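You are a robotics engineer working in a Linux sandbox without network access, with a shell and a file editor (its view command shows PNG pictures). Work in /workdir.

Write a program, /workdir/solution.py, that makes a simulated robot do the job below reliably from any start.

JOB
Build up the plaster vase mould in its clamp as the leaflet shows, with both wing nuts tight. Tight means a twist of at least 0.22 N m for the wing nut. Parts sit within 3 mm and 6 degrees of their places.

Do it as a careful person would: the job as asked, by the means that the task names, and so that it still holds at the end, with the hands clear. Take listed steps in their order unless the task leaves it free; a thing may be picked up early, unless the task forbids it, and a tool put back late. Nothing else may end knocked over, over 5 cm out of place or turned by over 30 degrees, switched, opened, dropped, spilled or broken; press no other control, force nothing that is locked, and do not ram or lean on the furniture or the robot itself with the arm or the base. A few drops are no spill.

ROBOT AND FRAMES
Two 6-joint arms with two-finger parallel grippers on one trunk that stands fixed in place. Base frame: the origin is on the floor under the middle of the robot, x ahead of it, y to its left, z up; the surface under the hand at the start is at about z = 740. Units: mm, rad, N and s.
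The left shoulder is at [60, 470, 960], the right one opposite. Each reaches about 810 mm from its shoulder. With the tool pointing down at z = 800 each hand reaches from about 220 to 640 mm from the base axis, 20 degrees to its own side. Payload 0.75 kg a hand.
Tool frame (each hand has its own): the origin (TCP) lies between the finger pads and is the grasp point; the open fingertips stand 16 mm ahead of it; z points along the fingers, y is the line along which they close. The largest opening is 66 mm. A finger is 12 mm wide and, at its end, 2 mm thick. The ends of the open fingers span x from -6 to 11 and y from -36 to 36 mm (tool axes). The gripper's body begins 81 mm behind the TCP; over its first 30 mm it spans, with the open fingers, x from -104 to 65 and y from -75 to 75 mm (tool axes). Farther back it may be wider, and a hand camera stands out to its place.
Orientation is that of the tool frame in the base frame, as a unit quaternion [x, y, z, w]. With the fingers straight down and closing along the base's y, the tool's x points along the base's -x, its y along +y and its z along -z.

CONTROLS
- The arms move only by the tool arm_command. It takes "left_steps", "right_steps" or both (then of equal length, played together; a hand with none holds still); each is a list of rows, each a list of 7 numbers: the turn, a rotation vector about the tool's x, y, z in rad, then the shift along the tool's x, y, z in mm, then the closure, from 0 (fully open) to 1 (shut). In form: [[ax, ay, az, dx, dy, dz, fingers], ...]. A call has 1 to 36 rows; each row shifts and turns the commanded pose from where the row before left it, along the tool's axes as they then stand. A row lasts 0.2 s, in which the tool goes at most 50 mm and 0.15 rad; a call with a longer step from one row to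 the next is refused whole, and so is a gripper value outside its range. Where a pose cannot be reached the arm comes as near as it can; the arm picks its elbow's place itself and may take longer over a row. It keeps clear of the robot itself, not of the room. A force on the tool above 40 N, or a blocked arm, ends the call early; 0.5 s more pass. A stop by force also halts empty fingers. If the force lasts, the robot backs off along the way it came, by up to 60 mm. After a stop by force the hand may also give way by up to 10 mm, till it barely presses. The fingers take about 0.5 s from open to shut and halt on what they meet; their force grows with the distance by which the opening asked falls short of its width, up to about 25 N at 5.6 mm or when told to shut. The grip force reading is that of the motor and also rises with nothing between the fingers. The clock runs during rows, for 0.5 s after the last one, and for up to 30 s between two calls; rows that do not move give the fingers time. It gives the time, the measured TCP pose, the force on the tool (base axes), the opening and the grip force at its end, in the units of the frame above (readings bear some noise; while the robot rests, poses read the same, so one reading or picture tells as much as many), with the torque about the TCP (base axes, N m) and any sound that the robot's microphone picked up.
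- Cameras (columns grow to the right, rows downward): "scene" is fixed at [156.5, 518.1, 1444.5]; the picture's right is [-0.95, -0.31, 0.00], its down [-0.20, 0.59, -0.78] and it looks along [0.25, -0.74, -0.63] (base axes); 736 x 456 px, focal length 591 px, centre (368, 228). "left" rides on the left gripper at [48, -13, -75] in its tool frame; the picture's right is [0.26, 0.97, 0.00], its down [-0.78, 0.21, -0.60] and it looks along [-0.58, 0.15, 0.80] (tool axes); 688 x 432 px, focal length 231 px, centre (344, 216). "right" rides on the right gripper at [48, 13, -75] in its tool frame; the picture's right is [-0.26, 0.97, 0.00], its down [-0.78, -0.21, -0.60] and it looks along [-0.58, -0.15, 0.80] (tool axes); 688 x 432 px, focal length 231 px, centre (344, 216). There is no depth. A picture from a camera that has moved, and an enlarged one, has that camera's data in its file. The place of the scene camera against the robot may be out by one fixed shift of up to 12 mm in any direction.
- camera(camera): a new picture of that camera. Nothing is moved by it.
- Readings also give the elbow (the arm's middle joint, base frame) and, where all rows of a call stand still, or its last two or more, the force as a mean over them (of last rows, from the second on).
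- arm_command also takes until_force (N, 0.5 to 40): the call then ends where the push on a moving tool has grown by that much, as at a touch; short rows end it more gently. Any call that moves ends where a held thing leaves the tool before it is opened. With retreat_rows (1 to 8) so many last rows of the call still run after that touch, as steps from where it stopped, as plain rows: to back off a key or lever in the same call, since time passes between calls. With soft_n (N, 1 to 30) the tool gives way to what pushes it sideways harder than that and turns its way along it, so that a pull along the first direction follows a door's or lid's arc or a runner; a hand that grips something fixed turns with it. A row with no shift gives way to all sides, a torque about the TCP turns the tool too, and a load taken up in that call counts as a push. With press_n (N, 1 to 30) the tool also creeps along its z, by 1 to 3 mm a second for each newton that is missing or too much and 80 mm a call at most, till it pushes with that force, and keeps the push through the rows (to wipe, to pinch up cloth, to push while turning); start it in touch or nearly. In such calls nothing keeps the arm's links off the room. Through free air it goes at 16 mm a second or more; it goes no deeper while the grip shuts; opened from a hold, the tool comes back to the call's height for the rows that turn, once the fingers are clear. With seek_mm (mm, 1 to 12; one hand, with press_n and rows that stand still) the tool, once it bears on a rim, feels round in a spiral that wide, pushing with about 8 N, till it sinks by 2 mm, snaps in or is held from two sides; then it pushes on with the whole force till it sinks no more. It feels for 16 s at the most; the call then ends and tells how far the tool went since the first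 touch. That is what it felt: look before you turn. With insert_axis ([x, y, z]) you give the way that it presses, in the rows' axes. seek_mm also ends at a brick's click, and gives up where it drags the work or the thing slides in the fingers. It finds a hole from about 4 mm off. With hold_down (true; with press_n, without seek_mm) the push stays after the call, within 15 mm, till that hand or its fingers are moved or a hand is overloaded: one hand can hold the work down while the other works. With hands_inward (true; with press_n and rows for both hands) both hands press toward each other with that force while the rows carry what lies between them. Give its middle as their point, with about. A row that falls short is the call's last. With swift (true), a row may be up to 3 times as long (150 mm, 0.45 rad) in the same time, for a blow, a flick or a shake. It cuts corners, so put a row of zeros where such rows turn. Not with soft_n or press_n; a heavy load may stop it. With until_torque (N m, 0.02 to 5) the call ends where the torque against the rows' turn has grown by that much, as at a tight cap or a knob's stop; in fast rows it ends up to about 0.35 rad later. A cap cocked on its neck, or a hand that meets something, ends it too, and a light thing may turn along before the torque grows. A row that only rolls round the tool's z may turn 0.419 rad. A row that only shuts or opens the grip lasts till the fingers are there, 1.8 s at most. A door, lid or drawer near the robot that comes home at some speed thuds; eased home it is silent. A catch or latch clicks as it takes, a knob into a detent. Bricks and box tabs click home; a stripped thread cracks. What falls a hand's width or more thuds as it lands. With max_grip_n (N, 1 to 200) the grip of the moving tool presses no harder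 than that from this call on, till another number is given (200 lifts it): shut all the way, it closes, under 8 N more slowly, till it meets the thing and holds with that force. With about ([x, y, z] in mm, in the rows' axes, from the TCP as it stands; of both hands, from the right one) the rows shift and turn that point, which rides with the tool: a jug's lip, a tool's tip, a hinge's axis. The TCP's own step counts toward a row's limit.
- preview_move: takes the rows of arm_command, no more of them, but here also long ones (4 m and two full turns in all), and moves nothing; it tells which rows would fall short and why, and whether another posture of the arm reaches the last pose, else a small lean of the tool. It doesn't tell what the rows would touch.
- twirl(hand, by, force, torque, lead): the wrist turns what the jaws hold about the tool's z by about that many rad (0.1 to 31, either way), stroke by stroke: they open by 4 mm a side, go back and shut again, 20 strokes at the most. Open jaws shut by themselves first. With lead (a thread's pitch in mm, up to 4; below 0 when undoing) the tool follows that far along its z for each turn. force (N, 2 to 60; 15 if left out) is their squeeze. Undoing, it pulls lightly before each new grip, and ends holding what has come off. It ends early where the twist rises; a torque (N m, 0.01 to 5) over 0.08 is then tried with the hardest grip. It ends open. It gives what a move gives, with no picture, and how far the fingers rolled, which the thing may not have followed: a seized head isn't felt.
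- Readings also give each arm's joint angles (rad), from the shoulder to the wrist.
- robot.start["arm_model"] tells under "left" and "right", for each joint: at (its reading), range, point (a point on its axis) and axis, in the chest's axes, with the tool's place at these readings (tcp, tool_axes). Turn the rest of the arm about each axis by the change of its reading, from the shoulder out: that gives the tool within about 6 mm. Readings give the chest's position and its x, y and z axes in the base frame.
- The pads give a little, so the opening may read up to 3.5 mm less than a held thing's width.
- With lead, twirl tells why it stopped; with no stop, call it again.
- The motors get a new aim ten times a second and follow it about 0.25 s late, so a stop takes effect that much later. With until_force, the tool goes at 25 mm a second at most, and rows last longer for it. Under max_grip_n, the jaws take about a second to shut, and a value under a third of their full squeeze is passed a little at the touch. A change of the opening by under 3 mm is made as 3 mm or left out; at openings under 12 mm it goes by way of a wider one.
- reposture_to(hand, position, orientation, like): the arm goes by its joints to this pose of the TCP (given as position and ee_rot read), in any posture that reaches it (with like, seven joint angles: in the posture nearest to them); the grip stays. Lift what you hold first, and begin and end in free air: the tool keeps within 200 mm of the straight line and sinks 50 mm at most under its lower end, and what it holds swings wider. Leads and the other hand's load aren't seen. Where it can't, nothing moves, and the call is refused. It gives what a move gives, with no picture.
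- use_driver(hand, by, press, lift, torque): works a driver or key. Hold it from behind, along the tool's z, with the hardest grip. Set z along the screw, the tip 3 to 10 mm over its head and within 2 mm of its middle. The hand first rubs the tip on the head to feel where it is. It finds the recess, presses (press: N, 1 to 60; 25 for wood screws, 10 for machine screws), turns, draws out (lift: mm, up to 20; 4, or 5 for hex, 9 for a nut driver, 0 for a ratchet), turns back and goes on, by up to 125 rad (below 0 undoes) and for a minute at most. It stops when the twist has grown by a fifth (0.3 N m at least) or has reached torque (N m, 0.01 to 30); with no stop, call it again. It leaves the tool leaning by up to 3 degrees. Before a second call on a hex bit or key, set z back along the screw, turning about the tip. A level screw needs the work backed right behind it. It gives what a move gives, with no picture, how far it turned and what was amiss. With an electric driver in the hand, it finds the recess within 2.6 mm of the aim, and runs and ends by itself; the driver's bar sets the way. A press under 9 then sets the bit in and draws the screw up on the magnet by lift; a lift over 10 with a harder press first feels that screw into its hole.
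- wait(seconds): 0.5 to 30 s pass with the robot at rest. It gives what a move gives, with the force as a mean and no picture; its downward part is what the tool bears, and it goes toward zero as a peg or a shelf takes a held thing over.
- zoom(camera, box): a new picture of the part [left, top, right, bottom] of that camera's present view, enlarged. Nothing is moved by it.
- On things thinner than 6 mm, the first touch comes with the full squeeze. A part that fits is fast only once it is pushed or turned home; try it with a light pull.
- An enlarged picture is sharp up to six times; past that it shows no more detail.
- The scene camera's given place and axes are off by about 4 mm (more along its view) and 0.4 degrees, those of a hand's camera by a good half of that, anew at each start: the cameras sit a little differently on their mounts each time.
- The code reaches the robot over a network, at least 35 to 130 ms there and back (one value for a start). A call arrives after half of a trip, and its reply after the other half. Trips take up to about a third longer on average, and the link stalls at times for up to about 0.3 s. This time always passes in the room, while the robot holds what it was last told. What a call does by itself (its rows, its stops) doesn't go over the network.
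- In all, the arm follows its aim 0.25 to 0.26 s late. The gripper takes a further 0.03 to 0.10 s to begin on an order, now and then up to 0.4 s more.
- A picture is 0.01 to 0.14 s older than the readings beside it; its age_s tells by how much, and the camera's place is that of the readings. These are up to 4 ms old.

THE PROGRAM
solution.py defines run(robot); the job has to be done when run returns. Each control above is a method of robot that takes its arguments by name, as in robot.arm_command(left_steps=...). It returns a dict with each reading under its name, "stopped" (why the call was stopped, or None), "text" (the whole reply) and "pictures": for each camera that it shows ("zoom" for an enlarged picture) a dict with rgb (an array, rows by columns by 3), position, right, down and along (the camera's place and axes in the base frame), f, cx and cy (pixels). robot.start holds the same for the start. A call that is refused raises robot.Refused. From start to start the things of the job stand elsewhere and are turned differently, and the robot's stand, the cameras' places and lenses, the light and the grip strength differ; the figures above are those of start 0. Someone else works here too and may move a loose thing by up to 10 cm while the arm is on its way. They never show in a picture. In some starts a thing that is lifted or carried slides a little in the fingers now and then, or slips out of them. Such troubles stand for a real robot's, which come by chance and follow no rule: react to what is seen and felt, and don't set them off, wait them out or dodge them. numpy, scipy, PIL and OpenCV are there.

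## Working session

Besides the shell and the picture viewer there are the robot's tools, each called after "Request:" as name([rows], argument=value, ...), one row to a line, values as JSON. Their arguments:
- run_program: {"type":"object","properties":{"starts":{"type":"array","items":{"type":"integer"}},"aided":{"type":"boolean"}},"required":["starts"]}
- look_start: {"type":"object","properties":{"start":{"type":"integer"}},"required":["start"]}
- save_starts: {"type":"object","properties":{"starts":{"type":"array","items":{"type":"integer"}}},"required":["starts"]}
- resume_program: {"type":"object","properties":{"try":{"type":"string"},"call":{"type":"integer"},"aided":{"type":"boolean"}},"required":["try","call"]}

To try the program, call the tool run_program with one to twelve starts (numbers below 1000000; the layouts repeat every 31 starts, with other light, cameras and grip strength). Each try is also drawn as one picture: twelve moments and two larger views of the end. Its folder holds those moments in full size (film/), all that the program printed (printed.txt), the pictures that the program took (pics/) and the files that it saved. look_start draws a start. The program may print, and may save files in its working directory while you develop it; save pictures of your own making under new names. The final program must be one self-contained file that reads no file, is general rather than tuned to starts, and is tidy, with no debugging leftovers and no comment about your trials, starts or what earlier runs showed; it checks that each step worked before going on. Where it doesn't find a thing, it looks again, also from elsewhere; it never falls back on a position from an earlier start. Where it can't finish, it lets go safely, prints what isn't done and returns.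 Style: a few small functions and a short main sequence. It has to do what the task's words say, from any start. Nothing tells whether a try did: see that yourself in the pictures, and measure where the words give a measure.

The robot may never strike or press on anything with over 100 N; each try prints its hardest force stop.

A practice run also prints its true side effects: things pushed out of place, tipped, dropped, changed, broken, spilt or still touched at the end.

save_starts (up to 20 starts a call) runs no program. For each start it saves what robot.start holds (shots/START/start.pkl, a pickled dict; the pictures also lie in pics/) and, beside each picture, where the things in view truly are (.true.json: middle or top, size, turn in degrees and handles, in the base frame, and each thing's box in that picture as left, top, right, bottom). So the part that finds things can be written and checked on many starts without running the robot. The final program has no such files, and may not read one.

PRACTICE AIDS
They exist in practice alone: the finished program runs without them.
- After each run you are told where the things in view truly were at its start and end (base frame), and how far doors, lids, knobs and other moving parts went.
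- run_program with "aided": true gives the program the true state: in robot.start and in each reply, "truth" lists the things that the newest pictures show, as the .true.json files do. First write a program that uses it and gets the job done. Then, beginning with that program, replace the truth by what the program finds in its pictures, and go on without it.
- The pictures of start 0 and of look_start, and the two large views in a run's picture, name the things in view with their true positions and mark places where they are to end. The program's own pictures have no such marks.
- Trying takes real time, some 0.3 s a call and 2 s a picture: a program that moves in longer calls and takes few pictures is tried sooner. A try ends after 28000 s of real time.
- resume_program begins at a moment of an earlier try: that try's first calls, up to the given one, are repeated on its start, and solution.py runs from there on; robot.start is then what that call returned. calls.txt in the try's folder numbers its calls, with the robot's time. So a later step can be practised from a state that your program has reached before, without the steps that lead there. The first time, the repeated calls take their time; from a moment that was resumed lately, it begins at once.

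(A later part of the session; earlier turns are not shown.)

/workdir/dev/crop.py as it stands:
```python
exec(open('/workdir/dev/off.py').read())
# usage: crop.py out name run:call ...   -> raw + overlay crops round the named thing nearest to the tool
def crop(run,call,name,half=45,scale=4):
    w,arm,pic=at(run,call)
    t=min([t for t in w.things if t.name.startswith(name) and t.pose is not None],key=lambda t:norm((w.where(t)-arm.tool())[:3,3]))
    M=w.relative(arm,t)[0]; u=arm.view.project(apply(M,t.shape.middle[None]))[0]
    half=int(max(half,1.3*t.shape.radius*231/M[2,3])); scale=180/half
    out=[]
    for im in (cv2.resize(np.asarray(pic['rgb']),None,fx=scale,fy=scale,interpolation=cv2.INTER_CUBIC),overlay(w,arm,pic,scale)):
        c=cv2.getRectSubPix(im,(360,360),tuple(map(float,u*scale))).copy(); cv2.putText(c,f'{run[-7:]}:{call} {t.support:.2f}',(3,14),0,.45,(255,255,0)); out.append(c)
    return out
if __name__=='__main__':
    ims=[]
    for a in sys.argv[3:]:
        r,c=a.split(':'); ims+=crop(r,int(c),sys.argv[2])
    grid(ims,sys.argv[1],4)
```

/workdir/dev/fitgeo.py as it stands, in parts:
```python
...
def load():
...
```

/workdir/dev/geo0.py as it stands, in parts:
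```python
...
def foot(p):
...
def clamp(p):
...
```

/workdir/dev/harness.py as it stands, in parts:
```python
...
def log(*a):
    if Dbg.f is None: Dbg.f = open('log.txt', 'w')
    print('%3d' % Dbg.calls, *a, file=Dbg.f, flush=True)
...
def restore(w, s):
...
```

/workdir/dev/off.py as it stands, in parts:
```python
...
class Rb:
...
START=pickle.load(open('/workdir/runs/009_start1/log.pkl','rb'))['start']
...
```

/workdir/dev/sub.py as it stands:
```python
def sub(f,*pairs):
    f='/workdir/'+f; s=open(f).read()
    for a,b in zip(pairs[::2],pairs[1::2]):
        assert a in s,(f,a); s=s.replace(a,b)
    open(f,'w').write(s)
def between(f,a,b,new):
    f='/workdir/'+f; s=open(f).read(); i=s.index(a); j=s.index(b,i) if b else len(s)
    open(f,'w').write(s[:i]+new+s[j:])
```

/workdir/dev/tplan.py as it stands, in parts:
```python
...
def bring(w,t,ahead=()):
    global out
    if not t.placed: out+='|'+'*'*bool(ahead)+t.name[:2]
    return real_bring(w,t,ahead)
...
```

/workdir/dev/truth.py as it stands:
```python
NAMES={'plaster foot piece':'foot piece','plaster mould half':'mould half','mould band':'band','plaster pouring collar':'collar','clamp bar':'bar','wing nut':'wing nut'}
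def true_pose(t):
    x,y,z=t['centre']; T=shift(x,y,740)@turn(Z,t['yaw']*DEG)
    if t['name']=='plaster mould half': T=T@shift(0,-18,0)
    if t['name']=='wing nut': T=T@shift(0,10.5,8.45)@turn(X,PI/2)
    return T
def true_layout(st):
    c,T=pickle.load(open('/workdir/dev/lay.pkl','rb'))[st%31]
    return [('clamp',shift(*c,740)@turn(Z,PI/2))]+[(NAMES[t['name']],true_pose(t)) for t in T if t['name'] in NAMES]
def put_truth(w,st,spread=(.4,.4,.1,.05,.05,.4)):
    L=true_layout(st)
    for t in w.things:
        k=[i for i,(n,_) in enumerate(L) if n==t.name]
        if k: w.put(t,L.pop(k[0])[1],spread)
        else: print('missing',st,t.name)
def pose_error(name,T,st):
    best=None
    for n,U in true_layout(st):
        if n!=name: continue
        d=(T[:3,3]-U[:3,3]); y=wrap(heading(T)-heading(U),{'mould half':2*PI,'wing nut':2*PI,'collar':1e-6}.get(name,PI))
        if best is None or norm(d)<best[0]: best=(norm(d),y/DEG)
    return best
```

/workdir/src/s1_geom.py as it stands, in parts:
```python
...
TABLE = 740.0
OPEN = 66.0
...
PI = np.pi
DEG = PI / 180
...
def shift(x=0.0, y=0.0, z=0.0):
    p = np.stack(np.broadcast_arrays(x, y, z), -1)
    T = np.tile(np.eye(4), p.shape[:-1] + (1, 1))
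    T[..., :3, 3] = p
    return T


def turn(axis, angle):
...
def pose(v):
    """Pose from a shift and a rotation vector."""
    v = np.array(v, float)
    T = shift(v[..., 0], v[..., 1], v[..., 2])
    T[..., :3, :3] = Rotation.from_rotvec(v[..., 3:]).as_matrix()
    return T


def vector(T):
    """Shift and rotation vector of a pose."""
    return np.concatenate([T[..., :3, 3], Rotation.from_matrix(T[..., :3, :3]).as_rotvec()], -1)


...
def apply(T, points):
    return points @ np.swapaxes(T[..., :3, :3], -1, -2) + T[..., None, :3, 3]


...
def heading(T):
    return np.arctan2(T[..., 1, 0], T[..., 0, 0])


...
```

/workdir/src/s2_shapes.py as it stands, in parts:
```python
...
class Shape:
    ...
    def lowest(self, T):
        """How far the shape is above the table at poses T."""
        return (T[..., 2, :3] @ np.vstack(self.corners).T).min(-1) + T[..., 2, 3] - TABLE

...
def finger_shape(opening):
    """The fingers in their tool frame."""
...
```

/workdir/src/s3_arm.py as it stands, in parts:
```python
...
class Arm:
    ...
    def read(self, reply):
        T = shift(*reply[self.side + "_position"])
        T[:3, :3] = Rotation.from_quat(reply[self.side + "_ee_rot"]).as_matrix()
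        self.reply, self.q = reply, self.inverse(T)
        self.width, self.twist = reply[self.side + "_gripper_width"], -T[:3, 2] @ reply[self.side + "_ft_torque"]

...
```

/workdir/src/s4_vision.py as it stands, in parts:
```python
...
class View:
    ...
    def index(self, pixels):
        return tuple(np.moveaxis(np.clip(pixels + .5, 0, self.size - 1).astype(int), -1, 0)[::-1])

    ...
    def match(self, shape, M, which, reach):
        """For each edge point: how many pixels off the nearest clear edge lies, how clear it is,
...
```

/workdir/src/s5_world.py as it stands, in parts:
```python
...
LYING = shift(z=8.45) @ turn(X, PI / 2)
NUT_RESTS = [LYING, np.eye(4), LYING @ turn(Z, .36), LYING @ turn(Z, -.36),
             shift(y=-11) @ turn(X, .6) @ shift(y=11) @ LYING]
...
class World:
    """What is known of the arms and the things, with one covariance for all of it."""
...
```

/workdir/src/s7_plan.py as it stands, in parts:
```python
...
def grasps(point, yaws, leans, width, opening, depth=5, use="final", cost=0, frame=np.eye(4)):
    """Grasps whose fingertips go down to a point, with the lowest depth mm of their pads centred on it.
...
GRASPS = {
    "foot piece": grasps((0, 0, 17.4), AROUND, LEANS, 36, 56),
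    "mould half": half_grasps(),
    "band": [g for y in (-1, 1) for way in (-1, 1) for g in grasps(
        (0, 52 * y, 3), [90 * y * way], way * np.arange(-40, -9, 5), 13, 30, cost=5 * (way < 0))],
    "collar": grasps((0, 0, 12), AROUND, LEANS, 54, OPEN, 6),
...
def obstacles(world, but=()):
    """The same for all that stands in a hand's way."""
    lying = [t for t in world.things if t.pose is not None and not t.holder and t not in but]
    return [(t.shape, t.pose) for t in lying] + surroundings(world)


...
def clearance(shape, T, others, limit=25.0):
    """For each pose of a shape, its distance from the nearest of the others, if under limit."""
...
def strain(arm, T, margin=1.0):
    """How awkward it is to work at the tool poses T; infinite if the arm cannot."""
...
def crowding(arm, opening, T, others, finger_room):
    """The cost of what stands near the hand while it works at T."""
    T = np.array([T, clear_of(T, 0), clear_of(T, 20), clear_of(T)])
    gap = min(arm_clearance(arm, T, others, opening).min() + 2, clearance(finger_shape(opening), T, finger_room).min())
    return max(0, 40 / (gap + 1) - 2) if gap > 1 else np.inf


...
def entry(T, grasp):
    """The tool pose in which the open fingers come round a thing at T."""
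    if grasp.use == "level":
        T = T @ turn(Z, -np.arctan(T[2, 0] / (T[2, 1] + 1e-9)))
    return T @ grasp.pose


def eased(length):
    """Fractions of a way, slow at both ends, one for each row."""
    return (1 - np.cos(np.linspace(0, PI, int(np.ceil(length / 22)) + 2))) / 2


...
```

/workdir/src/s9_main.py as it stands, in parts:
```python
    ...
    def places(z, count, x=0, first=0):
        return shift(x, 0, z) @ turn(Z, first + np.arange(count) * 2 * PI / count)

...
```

View /workdir/runs/035_start70/film.png

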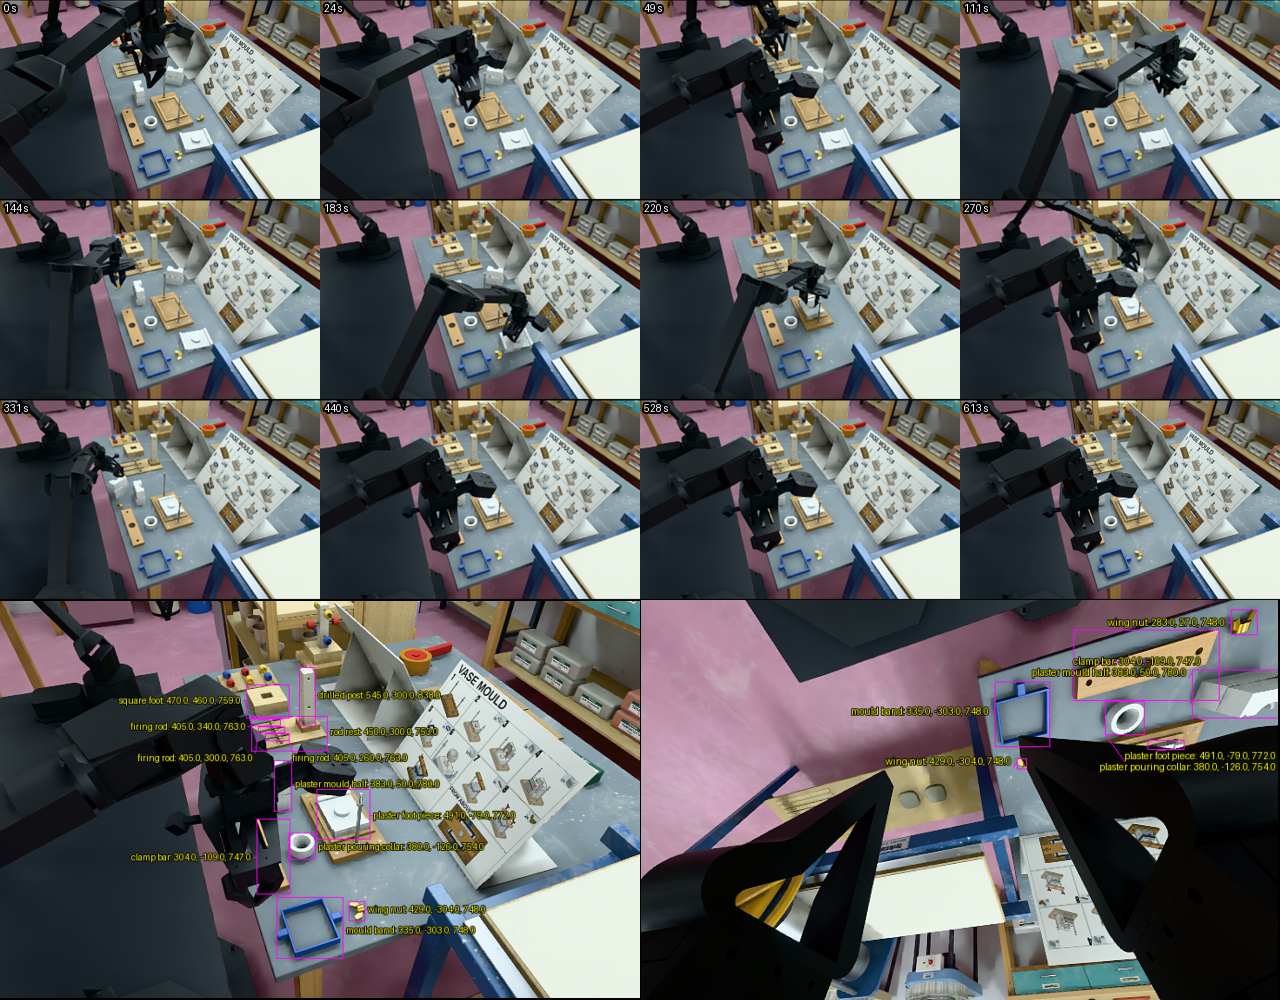

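```bash
cd /workdir && export OMP_NUM_THREADS=1 OPENBLAS_NUM_THREADS=1 && cat dev/why.py; cat > /tmp/t.py <<'E'
exec(open('/workdir/dev/off.py').read())
w=World(Rb(START)); restore(w,pickle.load(open('/workdir/runs/035_start64/state025.pkl','rb')))
t=w.nuts[0]; print(t.pose, t.disturbed)
others=obstacles(w,[t])
for g in GRASPS[t.name]:
  for arm in w.arms:
    T=entry(t.pose,g); s=strain(arm,T[None])[0]
    if s<np.inf: print(arm.side,g.use,g.width,g.cost,'lean %d'%(np.arccos(-T[2,2])/DEG),'strain %.1f'%s,'crowd %.1f'%crowding(arm,g.opening,T,others,others),'low %.1f'%finger_shape(g.opening).lowest(T))
E
python3 /tmp/t.py; python3 dev/crop.py /tmp/o.png wing 035_start64:25 035_start64:27
```

```text
import sys; sys.argv=['x']
exec(open('/workdir/dev/tplan.py').read().split("if __name__")[0])
def table(w,t,G,arms=None,top=12):
  rows=[]
  for arm in arms or w.arms:
    E=np.array([entry(w,t,g) for g in G]); c=strain(arm,E)
    for k in np.flatnonzero(np.isfinite(c)):
        U=E[k]; U=np.array([U, clear_of(U,0),clear_of(U,20),clear_of(U)]); r=[]
        names=[o.name for o in w.things if o is not t]+['fence']
        for n,o in zip(names,obstacles(w,[t])):
            r+=[(round(arm_clearance(arm,U,[o]).min()+2,1),'body-'+n),(round(clearance(finger_shape(G[k].opening),U,[o]).min(),1),'fing-'+n)]
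        own=clearance(finger_shape(G[k].opening),U[:2],[(t.shape,t.pose)]).min()
        rows.append((min(r),arm.side[0],G[k].width,int(G[k].twist/DEG),lean(U[0]),round(c[k],1),round(clearance(BODY,U,obstacles(w)[-1:]).min(),1),round(own,1),int(np.arctan2(U[0,1,2],U[0,0,2])/DEG),int(U[0,2,0]>0)))
  for r in sorted(rows,reverse=True)[:top]: print(r)
if __name__=='__main__':
  w=setup(17); t=max(w.halves,key=lambda t:t.pose[0,3])
  table(w,t,GRASPS[t.name]); print()
  G=[g for side in (-1,1) for g in grasps((26.8*side,6,66),(-90,90),range(-49,50,7),25,38,8,use='shift')]
  table(w,t,G); print()
  G=[g for side in (-1,1) for g in grasps((26*side,11,66),(-68*side,180-68*side),range(-49,50,7),27,42,8,use='shift')]
  table(w,t,G); print()
  w=setup(16); t=max(w.nuts,key=lambda t:t.pose[0,3]); print(w.back)
  table(w,t,GRASPS[t.name])
[[ -1.   -0.1  -0.2 562.6]
 [ -0.2   0.5   0.8 -85.4]
 [  0.    0.8  -0.5 753.1]
 [  0.    0.    0.    1. ]] True
right shift 14 8 lean 40 strain 2.0 crowd inf low 1.6
right shift 14 8 lean 36 strain 3.1 crowd inf low 1.9
right shift 14 8 lean 36 strain 2.6 crowd inf low 2.2
right shift 14 8 lean 40 strain 1.9 crowd inf low 1.9
right level 32 10.333333333333334 lean 25 strain 1.1 crowd inf low -8.7
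right level 32 10.333333333333334 lean 28 strain 1.1 crowd inf low -9.5
right level 32 7.0 lean 23 strain 2.0 crowd inf low -9.4
right level 32 7.0 lean 19 strain 3.1 crowd inf low -8.0
right level 32 7.0 lean 19 strain 1.7 crowd 8.4 low -7.0
right level 32 7.0 lean 23 strain 0.7 crowd inf low -8.0
right level 32 10.333333333333334 lean 18 strain 0.6 crowd 2.8 low -7.7
right level 32 10.333333333333334 lean 18 strain 0.7 crowd 3.3 low -6.2
```

View /workdir/runs/035_start64/ov/025.jpg

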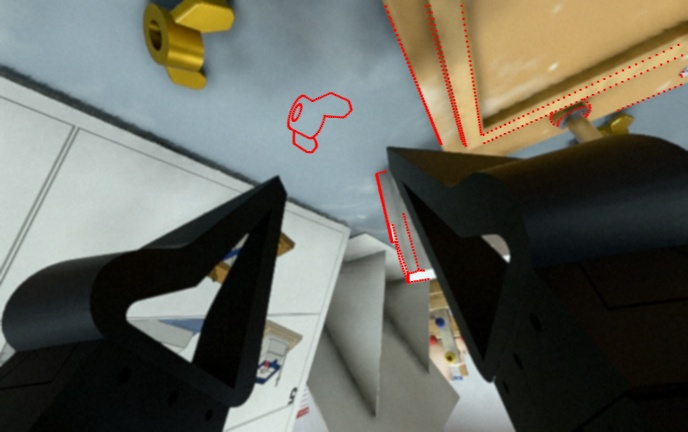

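```bash
cd /workdir && export OMP_NUM_THREADS=1 OPENBLAS_NUM_THREADS=1 && cat > /tmp/t.py <<'E'
import pickle,glob,re,numpy as np
for f in sorted(glob.glob('/workdir/runs/0[23]*/log.txt')):
    run=f.split('/')[-2]
    L=open(f).read().split('\n')
    for l in L:
        m=re.match(r' *(\d+) TROUBLE the (.*) is not where it was',l)
        if not m: continue
        c=int(m[1]); P=sorted(glob.glob(f'/workdir/runs/{run}/ov/*.pic')); 
        if not P: continue
        def tr(p): return [x for x in (pickle.load(open(p,'rb'))[2] or []) if m[2] in x['name']]
        now=[p for p in P if int(p[-7:-4])>=c][:2]; bef=[p for p in P if int(p[-7:-4])<c][-2:]
        s=lambda ps:sorted({'%s y%d t%d'%([int(v) for v in x['centre']],x['yaw'],x['tilt']) for p in ps for x in tr(p)})
        a,b=s(bef),s(now)
        a,b=[x for x in a if x not in b],[x for x in b if x not in a]
        if any(' 90' in x[:16] or ', 9' in x[8:16] for x in b): continue
        print(run,c,m[2],a[:2],'->',b[:2])
E
python3 /tmp/t.py | cut -c1-200; cat dev/tplan.py
```

```text
020_start13 25 foot piece [] -> []
020_start13 29 foot piece [] -> []
020_start13 31 foot piece [] -> []
020_start13 33 foot piece [] -> []
020_start13 37 foot piece [] -> []
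020_start18 117 mould half ['[462, -129, 817] y-90 t0'] -> []
020_start18 427 wing nut ['[443, -212, 911] y-167 t1'] -> []
021_start18 405 wing nut ['[322, -6, 953] y-16 t43'] -> []
022_start13 67 mould half ['[580, 16, 780] y-96 t0'] -> ['[586, -35, 780] y-99 t0', '[588, -53, 780] y-98 t0']
022_start13 344 wing nut ['[272, 19, 795] y-27 t89', '[277, 28, 778] y-26 t89'] -> ['[272, 19, 796] y-28 t89', '[299, -5, 748] y43 t90']
022_start15 44 foot piece ['[486, -177, 754] y60 t0'] -> ['[513, -190, 754] y60 t0']
022_start3 26 foot piece [] -> []
022_start3 28 foot piece [] -> []
022_start3 30 foot piece [] -> []
022_start3 32 foot piece [] -> []
022_start3 34 foot piece [] -> []
022_start3 36 foot piece [] -> []
022_start4 158 mould half ['[374, 211, 780] y92 t0', '[461, -32, 820] y-90 t0'] -> ['[426, 215, 780] y88 t0']
024_start1 27 wing nut ['[577, -83, 748] y-152 t90'] -> ['[593, -165, 748] y-154 t90']
024_start1 921 wing nut [] -> []
024_start17 102 mould half ['[523, -129, 816] y89 t0', '[560, -129, 816] y-91 t0'] -> ['[488, 27, 780] y-93 t0', '[531, 124, 780] y-73 t0']
024_start3 654 wing nut ['[321, 106, 779] y-91 t89'] -> []
024_start5 147 mould half ['[534, 228, 780] y15 t0'] -> ['[446, 224, 780] y17 t0']
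024_start6 32 wing nut ['[622, 86, 748] y-74 t90'] -> ['[604, 86, 748] y40 t90']
027_start18 27 collar ['[559, -119, 754] y-9 t0'] -> ['[541, -177, 754] y-5 t0']
027_start34 83 mould half ['[387, 106, 780] y-89 t0', '[390, 101, 815] y-89 t1'] -> ['[366, 171, 780] y-89 t0']
031_start36 53 wing nut ['[546, 16, 748] y-123 t90'] -> ['[527, 26, 748] y-10 t90']
031_start39 26 wing nut ['[594, -169, 748] y-162 t90'] -> ['[610, -107, 748] y-144 t90']
031_start47 23 wing nut ['[564, -1, 748] y112 t90'] -> ['[559, 93, 748] y124 t90']
034_start34 61 mould half ['[548, 121, 780] y-98 t0'] -> ['[624, 174, 780] y-109 t0']
034_start35 25 foot piece ['[476, -231, 754] y-108 t0'] -> ['[428, -257, 754] y-106 t0']
034_start36 51 wing nut ['[546, 16, 748] y-123 t90'] -> ['[534, 49, 748] y-70 t90']
034_start36 513 wing nut ['[277, 20, 775] y-144 t91', '[325, 5, 946] y-167 t43'] -> ['[325, 4, 947] y-167 t43', '[325, 4, 948] y-167 t43']
034_start41 25 foot piece ['[567, -197, 754] y-106 t0'] -> ['[526, -177, 754] y-104 t0']
034_start41 470 wing nut ['[490, -62, 903] y-70 t0'] -> []
034_start43 755 wing nut ['[490, 2, 903] y-146 t0'] -> []
034_start44 297 collar ['[293, 166, 754] y59 t0'] -> ['[258, 104, 754] y69 t0']
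034_start45 181 mould half ['[458, -81, 816] y-90 t0'] -> []
034_start45 717 wing nut ['[440, 2, 903] y-69 t0'] -> []
034_start46 249 bar ['[302, 10, 747] y-83 t0'] -> ['[352, -71, 747] y-85 t0']
035_start64 25 wing nut ['[553, -21, 748] y-162 t90'] -> ['[567, -77, 747] y-168 t123']
035_start65 335 bar ['[317, -76, 747] y-87 t0'] -> ['[347, -127, 747] y-88 t0']
035_start68 772 wing nut ['[490, 2, 903] y99 t0'] -> []
035_start69 201 mould half ['[507, 69, 816] y-90 t1'] -> []
035_start73 667 wing nut [] -> []
035_start75 261 band ['[345, -202, 748] y-97 t0'] -> ['[316, -210, 748] y-96 t0']
exec(open('/workdir/dev/off.py').read())
L=pickle.load(open('/workdir/runs/009_start1/log.pkl','rb'))
def why(w,t):
    out=[]
    for arm in w.arms:
        G=GRASPS[t.name]; E=np.array([entry(w.where(t),g) for g in G]); c=strain(arm,E); ok=np.flatnonzero(np.isfinite(c)); best=(-99,'')
        for k in ok:
            U=E[k]; U=np.array([U, clear_of(U,0),clear_of(U,20),clear_of(U)])
            names=[o.name for o in w.things if o is not t]+['fence']; r=[]
            for n,o in zip(names,obstacles(w,[t])):
                r+=[(arm_clearance(arm,U,[o]).min()+2,'body-'+n),(clearance(finger_shape(G[k].opening),U,[o]).min(),'fing-'+n)]
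            m=min(r)
            if m[0]>best[0]: best=(round(float(m[0]),1),m[1],int(lean(U[0])),round(float(c[k]),1))
        out.append((arm.side[0],len(ok),*best))
    return str(out)
def lean(T): return round(np.arccos(-T[2,2])/DEG)
LEAF={0:255,1:254,2:288,3:232,5:273,6:274,7:291,8:283,9:258,10:253,11:249,12:277,14:276,15:249,16:257,17:277,18:264,13:285}
def setup(st):
    w=World(Rb(L['start'])); put_truth(w,st); C=w.clamp.pose
    w.leaflet=shift(LEAF.get(st,250)-97,-55)
    return w
def pick(w,arm,t,g):
    global out
    E=entry(w.where(t),g); out+=' %s%d'%(arm.side[0],lean(E))+''+({11:'h',14:'H',32:'D',37:'F',27:'N',}.get(g.width,'')+('S%d'%g.cost)*(g.use=='shift' and t in w.halves))+'o'*(t is w.band and g.cost>0)
    if t.holder: t.holder.held=None
    arm.q=arm.joints(E if not t.holder else shift(z=35)@E)[0]; t.pose=inv(g.pose); t.holder=arm; arm.held=t; arm.grasp=g; arm.width=g.width; t.disturbed=True
def end(w,arm,T,s):
    global out
    t=arm.held; out+='/%d'%lean(T@arm.grasp.pose)+s
    if s=='A': arm.q=arm.joints(T@arm.grasp.pose)[0]; return
    t.pose=T; t.holder=arm.held=None; t.placed=s==''; t.relays+=s!=''
def carry(w,a,T): end(w,a,T,'A')
def insert(w,a,T): end(w,a,T,'')
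def set_down(w,a,T): end(w,a,T,'T' if T[2,2]>.9 else 'L')
def sits(*a): return True
def note(t):
    global out
    out+=' !'+str(t)[:12]
real_bring,real_room=bring,make_room
def bring(w,t,ahead=()):
    global out
    if not t.placed: out+='|'+'*'*bool(ahead)+t.name[:2]
    return real_bring(w,t,ahead)
def make_room(w,t):
    global search_for_lost
    P=t.pose
    def search_for_lost(w):
        if t.pose is None: t.pose=P
    real_room(w,t)
def screw(w,n,tq):
    global out
    a,t=fork_post(w,n); out+=' s%s%d'%(a.side[0],round(np.arccos(t[2,2])/DEG)); return True
find_clamp=park=lambda *a:None
if __name__=='__main__':
  for st in map(int,sys.argv[1:]):
    w=setup(st); t0=time.time(); out=''
    try: build(w)
    except Trouble as e: out+=' FAIL '+str(e)
    print(st,out,round(time.time()-t0),flush=True)
```

```bash
cd /workdir && export OMP_NUM_THREADS=1 OPENBLAS_NUM_THREADS=1 && cat > /tmp/ed.py <<'E'
exec(open('/workdir/dev/sub.py').read())
between('src/s7_plan.py','def entry(','def eased(',
'''def entry(T, grasp):
    """The tool pose in which the open fingers come round a thing at T. A level grasp ignores how a nut has rolled."""
    if grasp.use == "level" and abs(T[2, 2]) < .8:
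        x, y, _ = apply(T, np.array([[0, 0, 11]]))[0]
        level = shift(x, y, TABLE) @ turn(Z, np.arctan2(T[0, 2], -T[1, 2])) @ shift(y=11) @ LYING
        T = level @ turn(Z, PI * (T[2, 1] < 0))
    return T @ grasp.pose


''')
E
python3 /tmp/ed.py; cat > /tmp/t.py <<'E'
exec(open('/workdir/dev/off.py').read())
g=[g for g in GRASPS['wing nut'] if g.use=='level'][0]
for R in NUT_RESTS:
    T=shift(500,0,TABLE)@turn(Z,.7)@R
    print(vector(inv(shift(500,0,TABLE)@turn(Z,.7)@LYING@g.pose)@entry(T,g)), vector(inv(shift(500,0,TABLE)@turn(Z,.7)@LYING@g.pose)@entry(T@turn(Z,PI),g)))
E
python3 /tmp/t.py; grep -n "PI" src/s5_world.py src/s6_search.py src/s7_plan.py | head -30
```

```text
[ 0.  0.  0.  0. -0.  0.] [-9.8  0.  10.8 -2.3 -0.  -2.1]
[27.1  0.  14.9  0.  -1.6  0. ] [16.3  0.   5.1 -0.2 -0.  -3.1]
[ 0.  0.  0.  0. -0.  0.] [-9.8  0.  10.8 -2.3 -0.  -2.1]
[ 0.  0.  0.  0. -0.  0.] [-9.8  0.  10.8 -2.3 -0.  -2.1]
[-3.5  0.  -3.2  0.  -0.   0. ] [-13.3   0.    7.6  -2.3  -0.   -2.1]
src/s5_world.py:4:LYING = shift(z=8.45) @ turn(X, PI / 2)
src/s6_search.py:69:    yaws = np.linspace(0, 2 * PI, int(max(24, shape.radius / 1.8)), endpoint=False)
src/s6_search.py:80:    T = np.array(tipped + [turn(Y, PI / 2), turn(Y, -PI / 2)] * (thing in world.halves)) @ thing.rests[0]
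src/s7_plan.py:14:    for lean in turn(Y, PI - np.array(leans) * DEG):
src/s7_plan.py:145:    T = (shift(*points.T)[:, None] @ turn(Z, np.arange(12) * PI / 6)).reshape(-1, 4, 4)
src/s7_plan.py:153:    facing = turn(Z, PI * (giver.sign < 0)) @ turn(X, PI / 4) @ turn(Z, np.array([-25, 0, 25]) * DEG)
src/s7_plan.py:260:        T = level @ turn(Z, PI * (T[2, 1] < 0))
src/s7_plan.py:266:    return (1 - np.cos(np.linspace(0, PI, int(np.ceil(length / 22)) + 2))) / 2
```

```bash
cd /workdir && export OMP_NUM_THREADS=1 OPENBLAS_NUM_THREADS=1 && cat > /tmp/ed.py <<'E'
exec(open('/workdir/dev/sub.py').read())
sub('src/s7_plan.py','''        level = shift(x, y, TABLE) @ turn(Z, np.arctan2(T[0, 2], -T[1, 2])) @ shift(y=11) @ LYING
        T = level @ turn(Z, PI * (T[2, 1] < 0))
''','''        T = shift(x, y, TABLE) @ turn(Z, np.arctan2(T[0, 2], -T[1, 2])) @ shift(y=11) @ LYING
''')
E
python3 /tmp/ed.py; cat > dev/mc.py <<'E'
import sys; args=sys.argv[1:]; sys.argv=['x']
exec(open('/workdir/dev/tplan.py').read().split("if __name__")[0])
import re
def cases():
    out=[]
    for f in sorted(glob.glob('/workdir/runs/03[45]*/log.txt')):
        run=f.split('/')[-2]; L=open(f).read().split('\n'); n={}
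        for i,l in enumerate(L):
            m=re.match(r' *(\d+) BRING (.*) t\d+',l)
            if m and any('PICK' in x for x in L[i:i+4]): out.append((run,int(m[1]),m[2],[x for x in L[i:i+4] if 'PICK' in x][0]))
    return out
def make(seed):
    rnd=np.random.default_rng(seed); run,c,name,pl=CASES[rnd.integers(len(CASES))]
    w=World(Rb(START)); restore(w,pickle.load(open(f'/workdir/runs/{run}/state{c:03d}.pkl','rb')))
    if any(t.pose is None or t.holder for t in w.things): return
    v=np.array(pl.split('at [')[1].split(']')[0].split()[:2],float)
    t=min([t for t in w.things if t.name==name],key=lambda t:norm((inv(w.clamp.pose)@t.pose)[:2,3]-v))
    if t.placed: return
    others=obstacles(w,[t]); cl=w.clamp.pose[:2,3]
    for _ in range(50):
        a,r=rnd.uniform(0,2*PI),rnd.uniform(30,100); p=t.pose[:2,3]+r*np.array([np.cos(a),np.sin(a)])
        if t in w.nuts: T=shift(*p,TABLE)@turn(Z,rnd.uniform(0,2*PI))@NUT_RESTS[rnd.choice([0,0,2,3,4,4])]
        else: T=shift(*p,TABLE)@turn(Z,heading(t.pose)+rnd.uniform(-.25,.25))
        if clearance(t.shape,T[None],others)[0]>8 and apply(T,t.shape.wire)[:,0].min()>cl[0]-235: break
    else: return
    t.pose=T; t.disturbed=True
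    return run,c,w,t
CASES=cases()
if __name__=='__main__':
  for seed in range(int(args[0]),int(args[1])):
    m=make(seed)
    if not m: continue
    run,c,w,t=m; out=''; t0=time.time(); p=t.pose[:2,3]-w.clamp.pose[:2,3]; yaw=heading(t.pose)/DEG
    order=[w.foot,*w.halves,w.band,w.collar,w.bar,*w.nuts]; k=order.index(t)
    early=not w.foot.placed and k>2 or k>2 and not w.halves[0].placed
    try:
        if early:
            ahead=[(u.shape,w.clamp.pose@u.seat.places[0]) for u in order[:min(k,6)]]
            if p[0]>50 and abs(p[1])<190: bring(w,t,ahead)
        else: bring(w,t)
    except Trouble as e: out+=' FAIL '+str(e)
    print(seed,run,c,t.name,'early'*early,'x%d'%w.clamp.pose[0,3],p.round(),round(yaw),out,round(time.time()-t0),flush=True)
E
(timeout 560 python3 dev/mc.py 0 200 > /tmp/a.txt 2>&1 & timeout 560 python3 dev/mc.py 200 400 > /tmp/b.txt 2>&1; wait); cat /tmp/a.txt /tmp/b.txt | wc -l; cat /tmp/a.txt /tmp/b.txt | grep "FAIL\|Error\|!"
```

```text
166
27 034_start32 22 wing nut early x488 [82. 26.] 116 |*wi FAIL found no way to move the wing nut 13
48 034_start36 40 wing nut early x437 [120.  -4.] 38 |*wi FAIL found no way to move the wing nut 15
76 035_start64 21 wing nut early x433 [162.  24.] -158 |*wi FAIL found no way to move the wing nut 13
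214 034_start32 22 wing nut early x488 [111.  80.] -119 |*wi FAIL found no way to move the wing nut 9
256 034_start48 69 mould half  x540 [177. 233.] -85 |mo !found no way FAIL found no way to move the mould half 108
```

```bash
cd /workdir && export OMP_NUM_THREADS=1 OPENBLAS_NUM_THREADS=1 && cat /tmp/a.txt /tmp/b.txt | grep -c "nut early"; cat > /tmp/t.py <<'E'
import sys
exec(open('/workdir/dev/mc.py').read().split("if __name__=='__main__':\n  for seed")[0].replace("args=sys.argv[1:]","args=[]"))
G=grasps((0,-9,2),range(0,360,10),range(-52,53,4),30,48,depth=9,use='level',frame=inv(LYING))
for seed in (27,48,76,214):
    run,c,w,t=make(seed); others=obstacles(w,[t]); print(seed,t.pose[:3,3],t.pose[2,:3],w.leaflet[0,3])
    print(' old',why(w,t))
    for op in (48,30,14):
      ok=[]
      for arm in w.arms:
        E=np.array([entry(t.pose,g) for g in G]); s=strain(arm,E)
        for k in np.flatnonzero(np.isfinite(s)):
            cr=crowding(arm,op,E[k],others,others)
            if cr<np.inf: ok.append((round(cr+s[k],1),arm.side[0],(k%36)*10,k//36*4-52))
      print(' ',op,len(ok),sorted(ok)[:6])
E
python3 /tmp/t.py
```

```text
12
27 [570.9 -56.1 753.2] [ 0.   0.8 -0.6] 156.0
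 old [('r', 21, -0.2, 'body-clamp', 28, 2.5), ('l', 0, -99, '')]
  48 0 []
  30 1 [(np.float64(17.2), 'r', np.int64(90), np.int64(-24))]
  14 1 [(np.float64(15.3), 'r', np.int64(90), np.int64(-24))]
48 [557.6 -34.3 748.5] [-0.4  0.9  0. ] 178.0
 old [('r', 0, -99, ''), ('l', 0, -99, '')]
  48 23 [(np.float64(2.3), 'r', np.int64(30), np.int64(32)), (np.float64(2.7), 'r', np.int64(210), np.int64(-32)), (np.float64(3.1), 'r', np.int64(30), np.int64(28)), (np.float64(3.1), 'r', np.int64(210), np.int64(-28)), (np.float64(3.4), 'r', np.int64(40), np.int64(40)), (np.float64(3.5), 'r', np.int64(40), np.int64(36))]
  30 23 [(np.float64(2.1), 'r', np.int64(210), np.int64(-32)), (np.float64(2.3), 'r', np.int64(30), np.int64(32)), (np.float64(2.6), 'r', np.int64(210), np.int64(-28)), (np.float64(3.0), 'r', np.int64(30), np.int64(28)), (np.float64(3.4), 'r', np.int64(40), np.int64(40)), (np.float64(3.5), 'r', np.int64(40), np.int64(36))]
  14 23 [(np.float64(2.1), 'r', np.int64(210), np.int64(-32)), (np.float64(2.3), 'r', np.int64(30), np.int64(32)), (np.float64(2.5), 'r', np.int64(210), np.int64(-28)), (np.float64(3.0), 'r', np.int64(30), np.int64(28)), (np.float64(3.4), 'r', np.int64(40), np.int64(40)), (np.float64(3.5), 'r', np.int64(40), np.int64(36))]
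76 [595.2  -7.5 748.5] [0. 1. 0.] 190.0
 old [('r', 1, -13.1, 'body-clamp', 42, 6.6), ('l', 0, -99, '')]
  48 0 []
  30 0 []
  14 0 []
214 [599.7  -2.1 748.5] [0. 1. 0.] 156.0
 old [('r', 0, -99, ''), ('l', 4, -12.0, 'body-clamp', 45, 6.3)]
  48 0 []
  30 0 []
  14 0 []
```

```bash
cd /workdir && cat > /tmp/t.py <<'E'
import pickle,glob,re,numpy as np
n=0
for f in sorted(glob.glob('/workdir/runs/0[23]*/log.txt')):
    run=f.split('/')[-2]
    L=open(f).read().split('\n'); 
    if not L[0].startswith('  0'): continue
    n+=1; name=None
    for i,l in enumerate(L):
        m=re.match(r' *(\d+) PICK \w+ (.*?) w\d',l)
        if m: name=m[2]
        if ' SCREW ' in l: name=None
        if 'STOPPED' in l and 'left the tool' in l and name:
            c=int(l[:3]); P=sorted(glob.glob(f'/workdir/runs/{run}/ov/*.pic'))
            def tr(p): return [x for x in (pickle.load(open(p,'rb'))[2] or []) if name in x['name']]
            now=[p for p in P if int(p[-7:-4])>=c][:10]; bef=[p for p in P if int(p[-7:-4])<c][-1:]
            s=lambda ps:list(dict.fromkeys('%s t%d'%([int(v) for v in x['centre']],x['tilt']) for p in ps for x in tr(p)))
            a,b=s(bef),s(now)
            a,b=[x for x in a if x not in b],[x for x in b if x not in a]
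            g=[x for x in L[i:i+5] if 'grip' in x]
            print(run,c,name,a[:2],g and g[0][-22:],'->',b[:3],'DONE' in ' '.join(L[-12:]))
print(n)
E
python3 /tmp/t.py | cut -c1-220
```

```text
020_start9 34 foot piece ['[508, -203, 779] t1']   grip 66 -> 65.5 0.0N -> ['[481, -206, 754] t0'] True
020_start9 75 foot piece ['[243, 196, 785] t41']   grip 66 -> 65.0 0.1N -> ['[225, 138, 754] t0', '[223, 132, 761] t2'] True
020_start9 107 foot piece ['[223, 132, 761] t2'] [] -> [] True
022_start4 568 wing nut ['[388, 119, 748] t90']   grip 66 -> 66.0 0.1N -> ['[393, 118, 748] t90'] True
022_start9 209 band ['[443, 12, 849] t19']   grip 66 -> 65.5 0.1N -> ['[441, 8, 845] t25'] True
024_start16 34 wing nut ['[565, 2, 770] t90']   grip 66 -> 65.6 0.0N -> ['[325, 145, 748] t90'] False
024_start16 235 collar ['[281, 277, 785] t1']   grip 66 -> 65.6 0.1N -> ['[279, 272, 754] t0'] False
024_start16 409 wing nut []   grip 66 -> 65.6 0.1N -> [] False
027_start11 88 mould half ['[479, -224, 804] t4']   grip 66 -> 65.9 0.1N -> ['[485, -215, 780] t0'] False
027_start11 204 mould half ['[439, 192, 803] t7']   grip 66 -> 65.6 0.1N -> ['[423, 203, 780] t0'] False
027_start14 32 wing nut ['[562, -86, 748] t90']   grip 66 -> 66.0 0.0N -> ['[573, -85, 747] t123'] False
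027_start18 111 mould half ['[490, 53, 780] t0']   grip 66 -> 65.9 0.0N -> ['[488, 46, 780] t0'] False
027_start39 56 foot piece ['[462, -111, 985] t1']   grip 66 -> 66.1 0.1N -> ['[406, -64, 764] t165'] False
027_start48 63 mould half ['[668, 120, 780] t0']   grip 66 -> 65.9 0.1N -> ['[705, 128, 785] t40'] False
031_start44 115 mould half ['[266, 243, 808] t1']   grip 66 -> 65.8 0.1N -> ['[279, 253, 785] t7'] False
034_start35 190 band ['[312, -244, 748] t0'] [ 365.6 -251.7  787.2] -> ['[312, -246, 748] t0'] True
034_start35 503 wing nut ['[387, 119, 748] t90'] 0N [387.4 126.1 786.6] -> ['[384, 130, 747] t123'] True
034_start44 272 collar ['[295, 161, 754] t0'] 1N [300.6 164.5 798.6] -> ['[293, 166, 754] t0', '[258, 104, 754] t0'] True
034_start44 310 collar ['[255, 101, 776] t1'] 1N [267.2  95.3 831.1] -> ['[272, 101, 754] t0'] True
034_start48 366 wing nut ['[336, 11, 748] t90'] 1N [339.1  13.  787. ] -> ['[334, 14, 748] t90'] True
035_start70 129 mould half ['[305, 125, 796] t1'] 0N [309.1 130.2 918.1] -> ['[-135, 659, 22] t90'] False
035_start76 323 bar ['[305, -68, 774] t1'] 1N [304.5 -72.2 863.3] -> ['[302, -66, 747] t0'] True
035_start76 394 wing nut ['[237, 27, 748] t90'] 3N [241.8  25.8 798.1] -> ['[258, 33, 750] t0'] True
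72
```

```bash
cd /workdir && export OMP_NUM_THREADS=1 OPENBLAS_NUM_THREADS=1 && cat > /tmp/t.py <<'E'
import sys
args=sys.argv[1:]
exec(open('/workdir/dev/mc.py').read().split("if __name__=='__main__':\n  for seed")[0].replace("args=sys.argv[1:]","pass"))
CASES=[c for c in CASES if c[2]=='wing nut' and c[1]<70]
def gen(aside,tilt):
    op=OPEN if aside else 48
    return [g for yaw in range(0,360,15) for g in grasps((0,0,0),[0],range(-54,55,6),30,op,depth=9,use='level',frame=inv(LYING)@shift(0,-9,2+op/2*abs(np.sin(tilt*DEG)))@turn(Z,yaw*DEG)@shift(y=aside)@turn(X,tilt*DEG))]
sets={(a,t):[g for s in {-a,a} for u in {-t,t} for g in gen(s,u)] for a in (0,15) for t in (0,18)}
sets['old']=GRASPS['wing nut']
for seed in range(int(args[0]),int(args[1])):
    m=make(seed)
    if not m: continue
    run,c,w,t=m; others=obstacles(w,[t]); p=t.pose[:2,3]-w.clamp.pose[:2,3]
    if p[0]<50: continue
    o=[]
    for key,G in sets.items():
      n=0
      for arm in w.arms:
        E=np.array([entry(t.pose,g) for g in G]); s=strain(arm,E)
        for k in np.flatnonzero(np.isfinite(s))[:400]:
            if n<3 and finger_shape(G[k].opening).lowest(E[k])>.3: n+=crowding(arm,G[k].opening,E[k],others,others)<np.inf
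      o.append(n)
    print(seed,w.clamp.pose[:2,3].round(-1),p.round(),o,flush=True)
E
(timeout 400 python3 /tmp/t.py 0 45 > /tmp/a.txt 2>&1 & timeout 400 python3 /tmp/t.py 45 90 > /tmp/b.txt 2>&1; wait); cat /tmp/a.txt /tmp/b.txt | wc -l;  cat /tmp/a.txt /tmp/b.txt | grep -v "3\]$"
```

```text
86
0 [440. -80.] [109.  24.] [np.int64(3), np.int64(3), np.int64(3), np.int64(3), np.int64(3)]
1 [ 440. -130.] [80. 62.] [0, np.int64(3), np.int64(3), np.int64(3), 0]
2 [440. -80.] [87. 74.] [0, np.int64(3), np.int64(2), np.int64(3), 0]
3 [440. -30.] [ 142. -138.] [np.int64(3), np.int64(3), np.int64(3), np.int64(3), np.int64(3)]
4 [480. -80.] [ 154. -148.] [np.int64(3), np.int64(3), np.int64(3), np.int64(3), np.int64(3)]
5 [490. -80.] [195. 190.] [0, 0, 0, 0, 0]
6 [ 440. -130.] [101.  16.] [np.int64(3), np.int64(3), np.int64(3), np.int64(3), np.int64(3)]
7 [440.  70.] [107. -27.] [np.int64(3), np.int64(3), np.int64(3), np.int64(3), np.int64(3)]
8 [480. -80.] [ 159. -104.] [np.int64(3), np.int64(3), np.int64(3), np.int64(3), np.int64(3)]
9 [440. -80.] [129. 170.] [np.int64(3), np.int64(3), np.int64(3), np.int64(3), 0]
10 [440. -30.] [ 106. -104.] [np.int64(3), np.int64(3), np.int64(3), np.int64(3), np.int64(3)]
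11 [490. -80.] [ 122. -150.] [np.int64(3), np.int64(3), np.int64(3), np.int64(3), np.int64(3)]
12 [490. -80.] [125.   5.] [0, np.int64(3), 0, np.int64(3), 0]
13 [440. -90.] [129.  87.] [np.int64(3), np.int64(3), np.int64(3), np.int64(3), np.int64(2)]
14 [490. -80.] [ 144. -152.] [np.int64(3), np.int64(3), np.int64(3), np.int64(3), np.int64(3)]
15 [440. -90.] [93. 99.] [0, np.int64(3), np.int64(3), np.int64(3), 0]
16 [430. -30.] [83. 15.] [0, np.int64(3), np.int64(2), np.int64(3), 0]
17 [480. -80.] [148. -36.] [np.int64(3), np.int64(3), np.int64(3), np.int64(3), 0]
18 [440. -90.] [132. 146.] [np.int64(3), np.int64(3), np.int64(3), np.int64(3), np.int64(3)]
19 [490. -80.] [128.  -3.] [0, np.int64(3), np.int64(3), np.int64(3), 0]
21 [440. -30.] [118. -89.] [np.int64(3), np.int64(3), np.int64(3), np.int64(3), np.int64(3)]
22 [440. -30.] [157. -66.] [np.int64(3), np.int64(3), np.int64(3), np.int64(3), np.int64(2)]
23 [490. -80.] [ 100. -101.] [np.int64(3), np.int64(3), np.int64(3), np.int64(3), np.int64(3)]
25 [430. -30.] [160.   0.] [np.int64(3), np.int64(3), np.int64(3), np.int64(3), np.int64(1)]
26 [440. -80.] [116.  26.] [np.int64(3), np.int64(3), np.int64(3), np.int64(3), np.int64(3)]
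27 [490. -80.] [82. 26.] [0, np.int64(2), 0, np.int64(3), 0]
28 [490. -80.] [ 64. 157.] [np.int64(3), np.int64(3), np.int64(3), np.int64(3), np.int64(1)]
29 [440. -90.] [ 91. 178.] [np.int64(3), np.int64(1), np.int64(3), np.int64(3), np.int64(3)]
30 [440. -30.] [138. -46.] [np.int64(3), np.int64(3), np.int64(3), np.int64(3), np.int64(3)]
31 [430. -30.] [104. -36.] [np.int64(3), np.int64(3), np.int64(3), np.int64(3), np.int64(3)]
33 [440. -90.] [ 89. 218.] [np.int64(3), np.int64(3), np.int64(3), np.int64(2), np.int64(3)]
34 [440. -30.] [147.   6.] [np.int64(1), np.int64(3), np.int64(2), np.int64(3), 0]
35 [440. -30.] [139.  57.] [np.int64(3), np.int64(3), np.int64(3), np.int64(3), np.int64(3)]
36 [440. -80.] [ 75. 196.] [np.int64(3), np.int64(3), np.int64(3), np.int64(3), np.int64(3)]
37 [490. -80.] [ 118. -138.] [np.int64(3), np.int64(3), np.int64(3), np.int64(3), np.int64(3)]
38 [490. -80.] [102.  33.] [0, np.int64(3), np.int64(3), np.int64(3), 0]
39 [440.  70.] [ 77. -84.] [0, np.int64(3), 0, np.int64(3), 0]
40 [430. -30.] [ 86. -97.] [np.int64(3), np.int64(1), np.int64(3), np.int64(3), np.int64(3)]
41 [490. -80.] [140. 130.] [0, 0, 0, np.int64(3), 0]
42 [440. -30.] [124. 108.] [np.int64(3), np.int64(3), np.int64(3), np.int64(3), np.int64(3)]
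43 [430. -30.] [147.   8.] [np.int64(3), np.int64(3), np.int64(3), np.int64(3), np.int64(3)]
44 [490. -80.] [139. 230.] [np.int64(3), np.int64(3), np.int64(3), np.int64(3), np.int64(3)]
45 [440. -90.] [113.  87.] [np.int64(3), np.int64(3), np.int64(3), np.int64(3), np.int64(3)]
46 [430. -30.] [155.  27.] [0, 0, 0, np.int64(3), 0]
47 [440. -30.] [119. -28.] [np.int64(3), np.int64(3), np.int64(3), np.int64(3), np.int64(3)]
48 [490. -80.] [ 139. -162.] [np.int64(3), np.int64(3), np.int64(3), np.int64(3), np.int64(3)]
49 [490. -80.] [100. -44.] [0, np.int64(3), np.int64(3), np.int64(3), 0]
50 [440. -30.] [154. -31.] [np.int64(3), np.int64(3), np.int64(3), np.int64(3), np.int64(3)]
51 [440. -80.] [ 58. 197.] [np.int64(3), np.int64(3), np.int64(3), np.int64(3), np.int64(3)]
52 [440.  70.] [119.  22.] [np.int64(3), np.int64(3), np.int64(3), np.int64(3), np.int64(3)]
53 [440. -30.] [123. -32.] [np.int64(3), np.int64(3), np.int64(3), np.int64(3), np.int64(3)]
54 [440. -30.] [ 110. -104.] [np.int64(3), np.int64(3), np.int64(3), np.int64(3), np.int64(3)]
55 [440.  70.] [ 94. -90.] [np.int64(3), np.int64(3), np.int64(3), np.int64(3), np.int64(3)]
56 [440. -90.] [95. 69.] [np.int64(3), np.int64(3), np.int64(3), np.int64(3), np.int64(3)]
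57 [440. -30.] [82. 65.] [0, np.int64(3), 0, np.int64(3), np.int64(1)]
58 [430. -30.] [151. -33.] [np.int64(3), np.int64(3), np.int64(3), np.int64(3), np.int64(3)]
59 [440. -30.] [ 163. -134.] [np.int64(3), np.int64(3), np.int64(3), np.int64(3), np.int64(3)]
60 [490. -80.] [108. -95.] [np.int64(3), np.int64(3), np.int64(3), np.int64(3), np.int64(3)]
62 [ 440. -130.] [116. -34.] [np.int64(3), np.int64(3), np.int64(3), np.int64(3), np.int64(3)]
63 [ 440. -130.] [79. 58.] [0, np.int64(3), np.int64(3), np.int64(3), 0]
64 [430. -30.] [88. -3.] [np.int64(3), np.int64(3), np.int64(3), np.int64(3), np.int64(3)]
65 [490. -80.] [  87. -117.] [np.int64(3), np.int64(3), np.int64(3), np.int64(3), np.int64(3)]
66 [440.  70.] [  98. -102.] [0, 0, np.int64(3), np.int64(3), 0]
67 [440. -30.] [ 140. -148.] [np.int64(3), np.int64(3), np.int64(3), np.int64(3), np.int64(3)]
68 [ 440. -130.] [85. 23.] [np.int64(3), np.int64(3), np.int64(3), np.int64(3), np.int64(3)]
69 [490. -80.] [ 88. -47.] [0, np.int64(3), np.int64(3), np.int64(3), np.int64(1)]
70 [490. -80.] [133. 119.] [0, 0, 0, 0, 0]
71 [440.  70.] [125. -42.] [np.int64(3), np.int64(3), np.int64(3), np.int64(3), np.int64(1)]
72 [440.  70.] [ 105. -105.] [np.int64(3), np.int64(3), np.int64(3), np.int64(3), np.int64(2)]
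73 [440. -80.] [97. 37.] [np.int64(3), np.int64(3), np.int64(3), np.int64(3), np.int64(3)]
74 [490. -80.] [138. -48.] [np.int64(3), np.int64(3), np.int64(3), np.int64(3), np.int64(3)]
75 [490. -80.] [185. 234.] [np.int64(3), np.int64(3), np.int64(3), np.int64(3), 0]
76 [490. -80.] [155.  13.] [0, 0, 0, 0, 0]
77 [490. -80.] [121. -41.] [np.int64(3), np.int64(3), np.int64(3), np.int64(3), 0]
78 [480. -80.] [ 164. -133.] [np.int64(3), np.int64(3), np.int64(3), np.int64(3), np.int64(3)]
79 [440. -30.] [148.  67.] [np.int64(3), np.int64(3), np.int64(3), np.int64(3), np.int64(3)]
80 [440. -90.] [ 98. 164.] [np.int64(3), 0, np.int64(3), np.int64(3), np.int64(3)]
81 [490. -80.] [114.  79.] [0, 0, 0, 0, 0]
82 [480. -80.] [ 134. -142.] [np.int64(3), np.int64(3), np.int64(3), np.int64(3), np.int64(3)]
83 [480. -80.] [ 78. -85.] [np.int64(2), np.int64(3), np.int64(3), np.int64(3), np.int64(3)]
84 [490. -80.] [148. 256.] [np.int64(3), np.int64(3), np.int64(3), np.int64(3), np.int64(3)]
85 [480. -80.] [136. -39.] [np.int64(3), np.int64(3), np.int64(3), np.int64(3), 0]
86 [440.  70.] [111. -16.] [np.int64(3), np.int64(3), np.int64(3), np.int64(3), np.int64(3)]
87 [490. -80.] [ 93. -22.] [np.int64(1), np.int64(3), np.int64(3), np.int64(3), np.int64(3)]
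88 [430. -30.] [102. -36.] [np.int64(3), np.int64(3), np.int64(3), np.int64(3), np.int64(3)]
89 [440. -80.] [123. -90.] [np.int64(3), np.int64(3), np.int64(3), np.int64(3), np.int64(3)]
```

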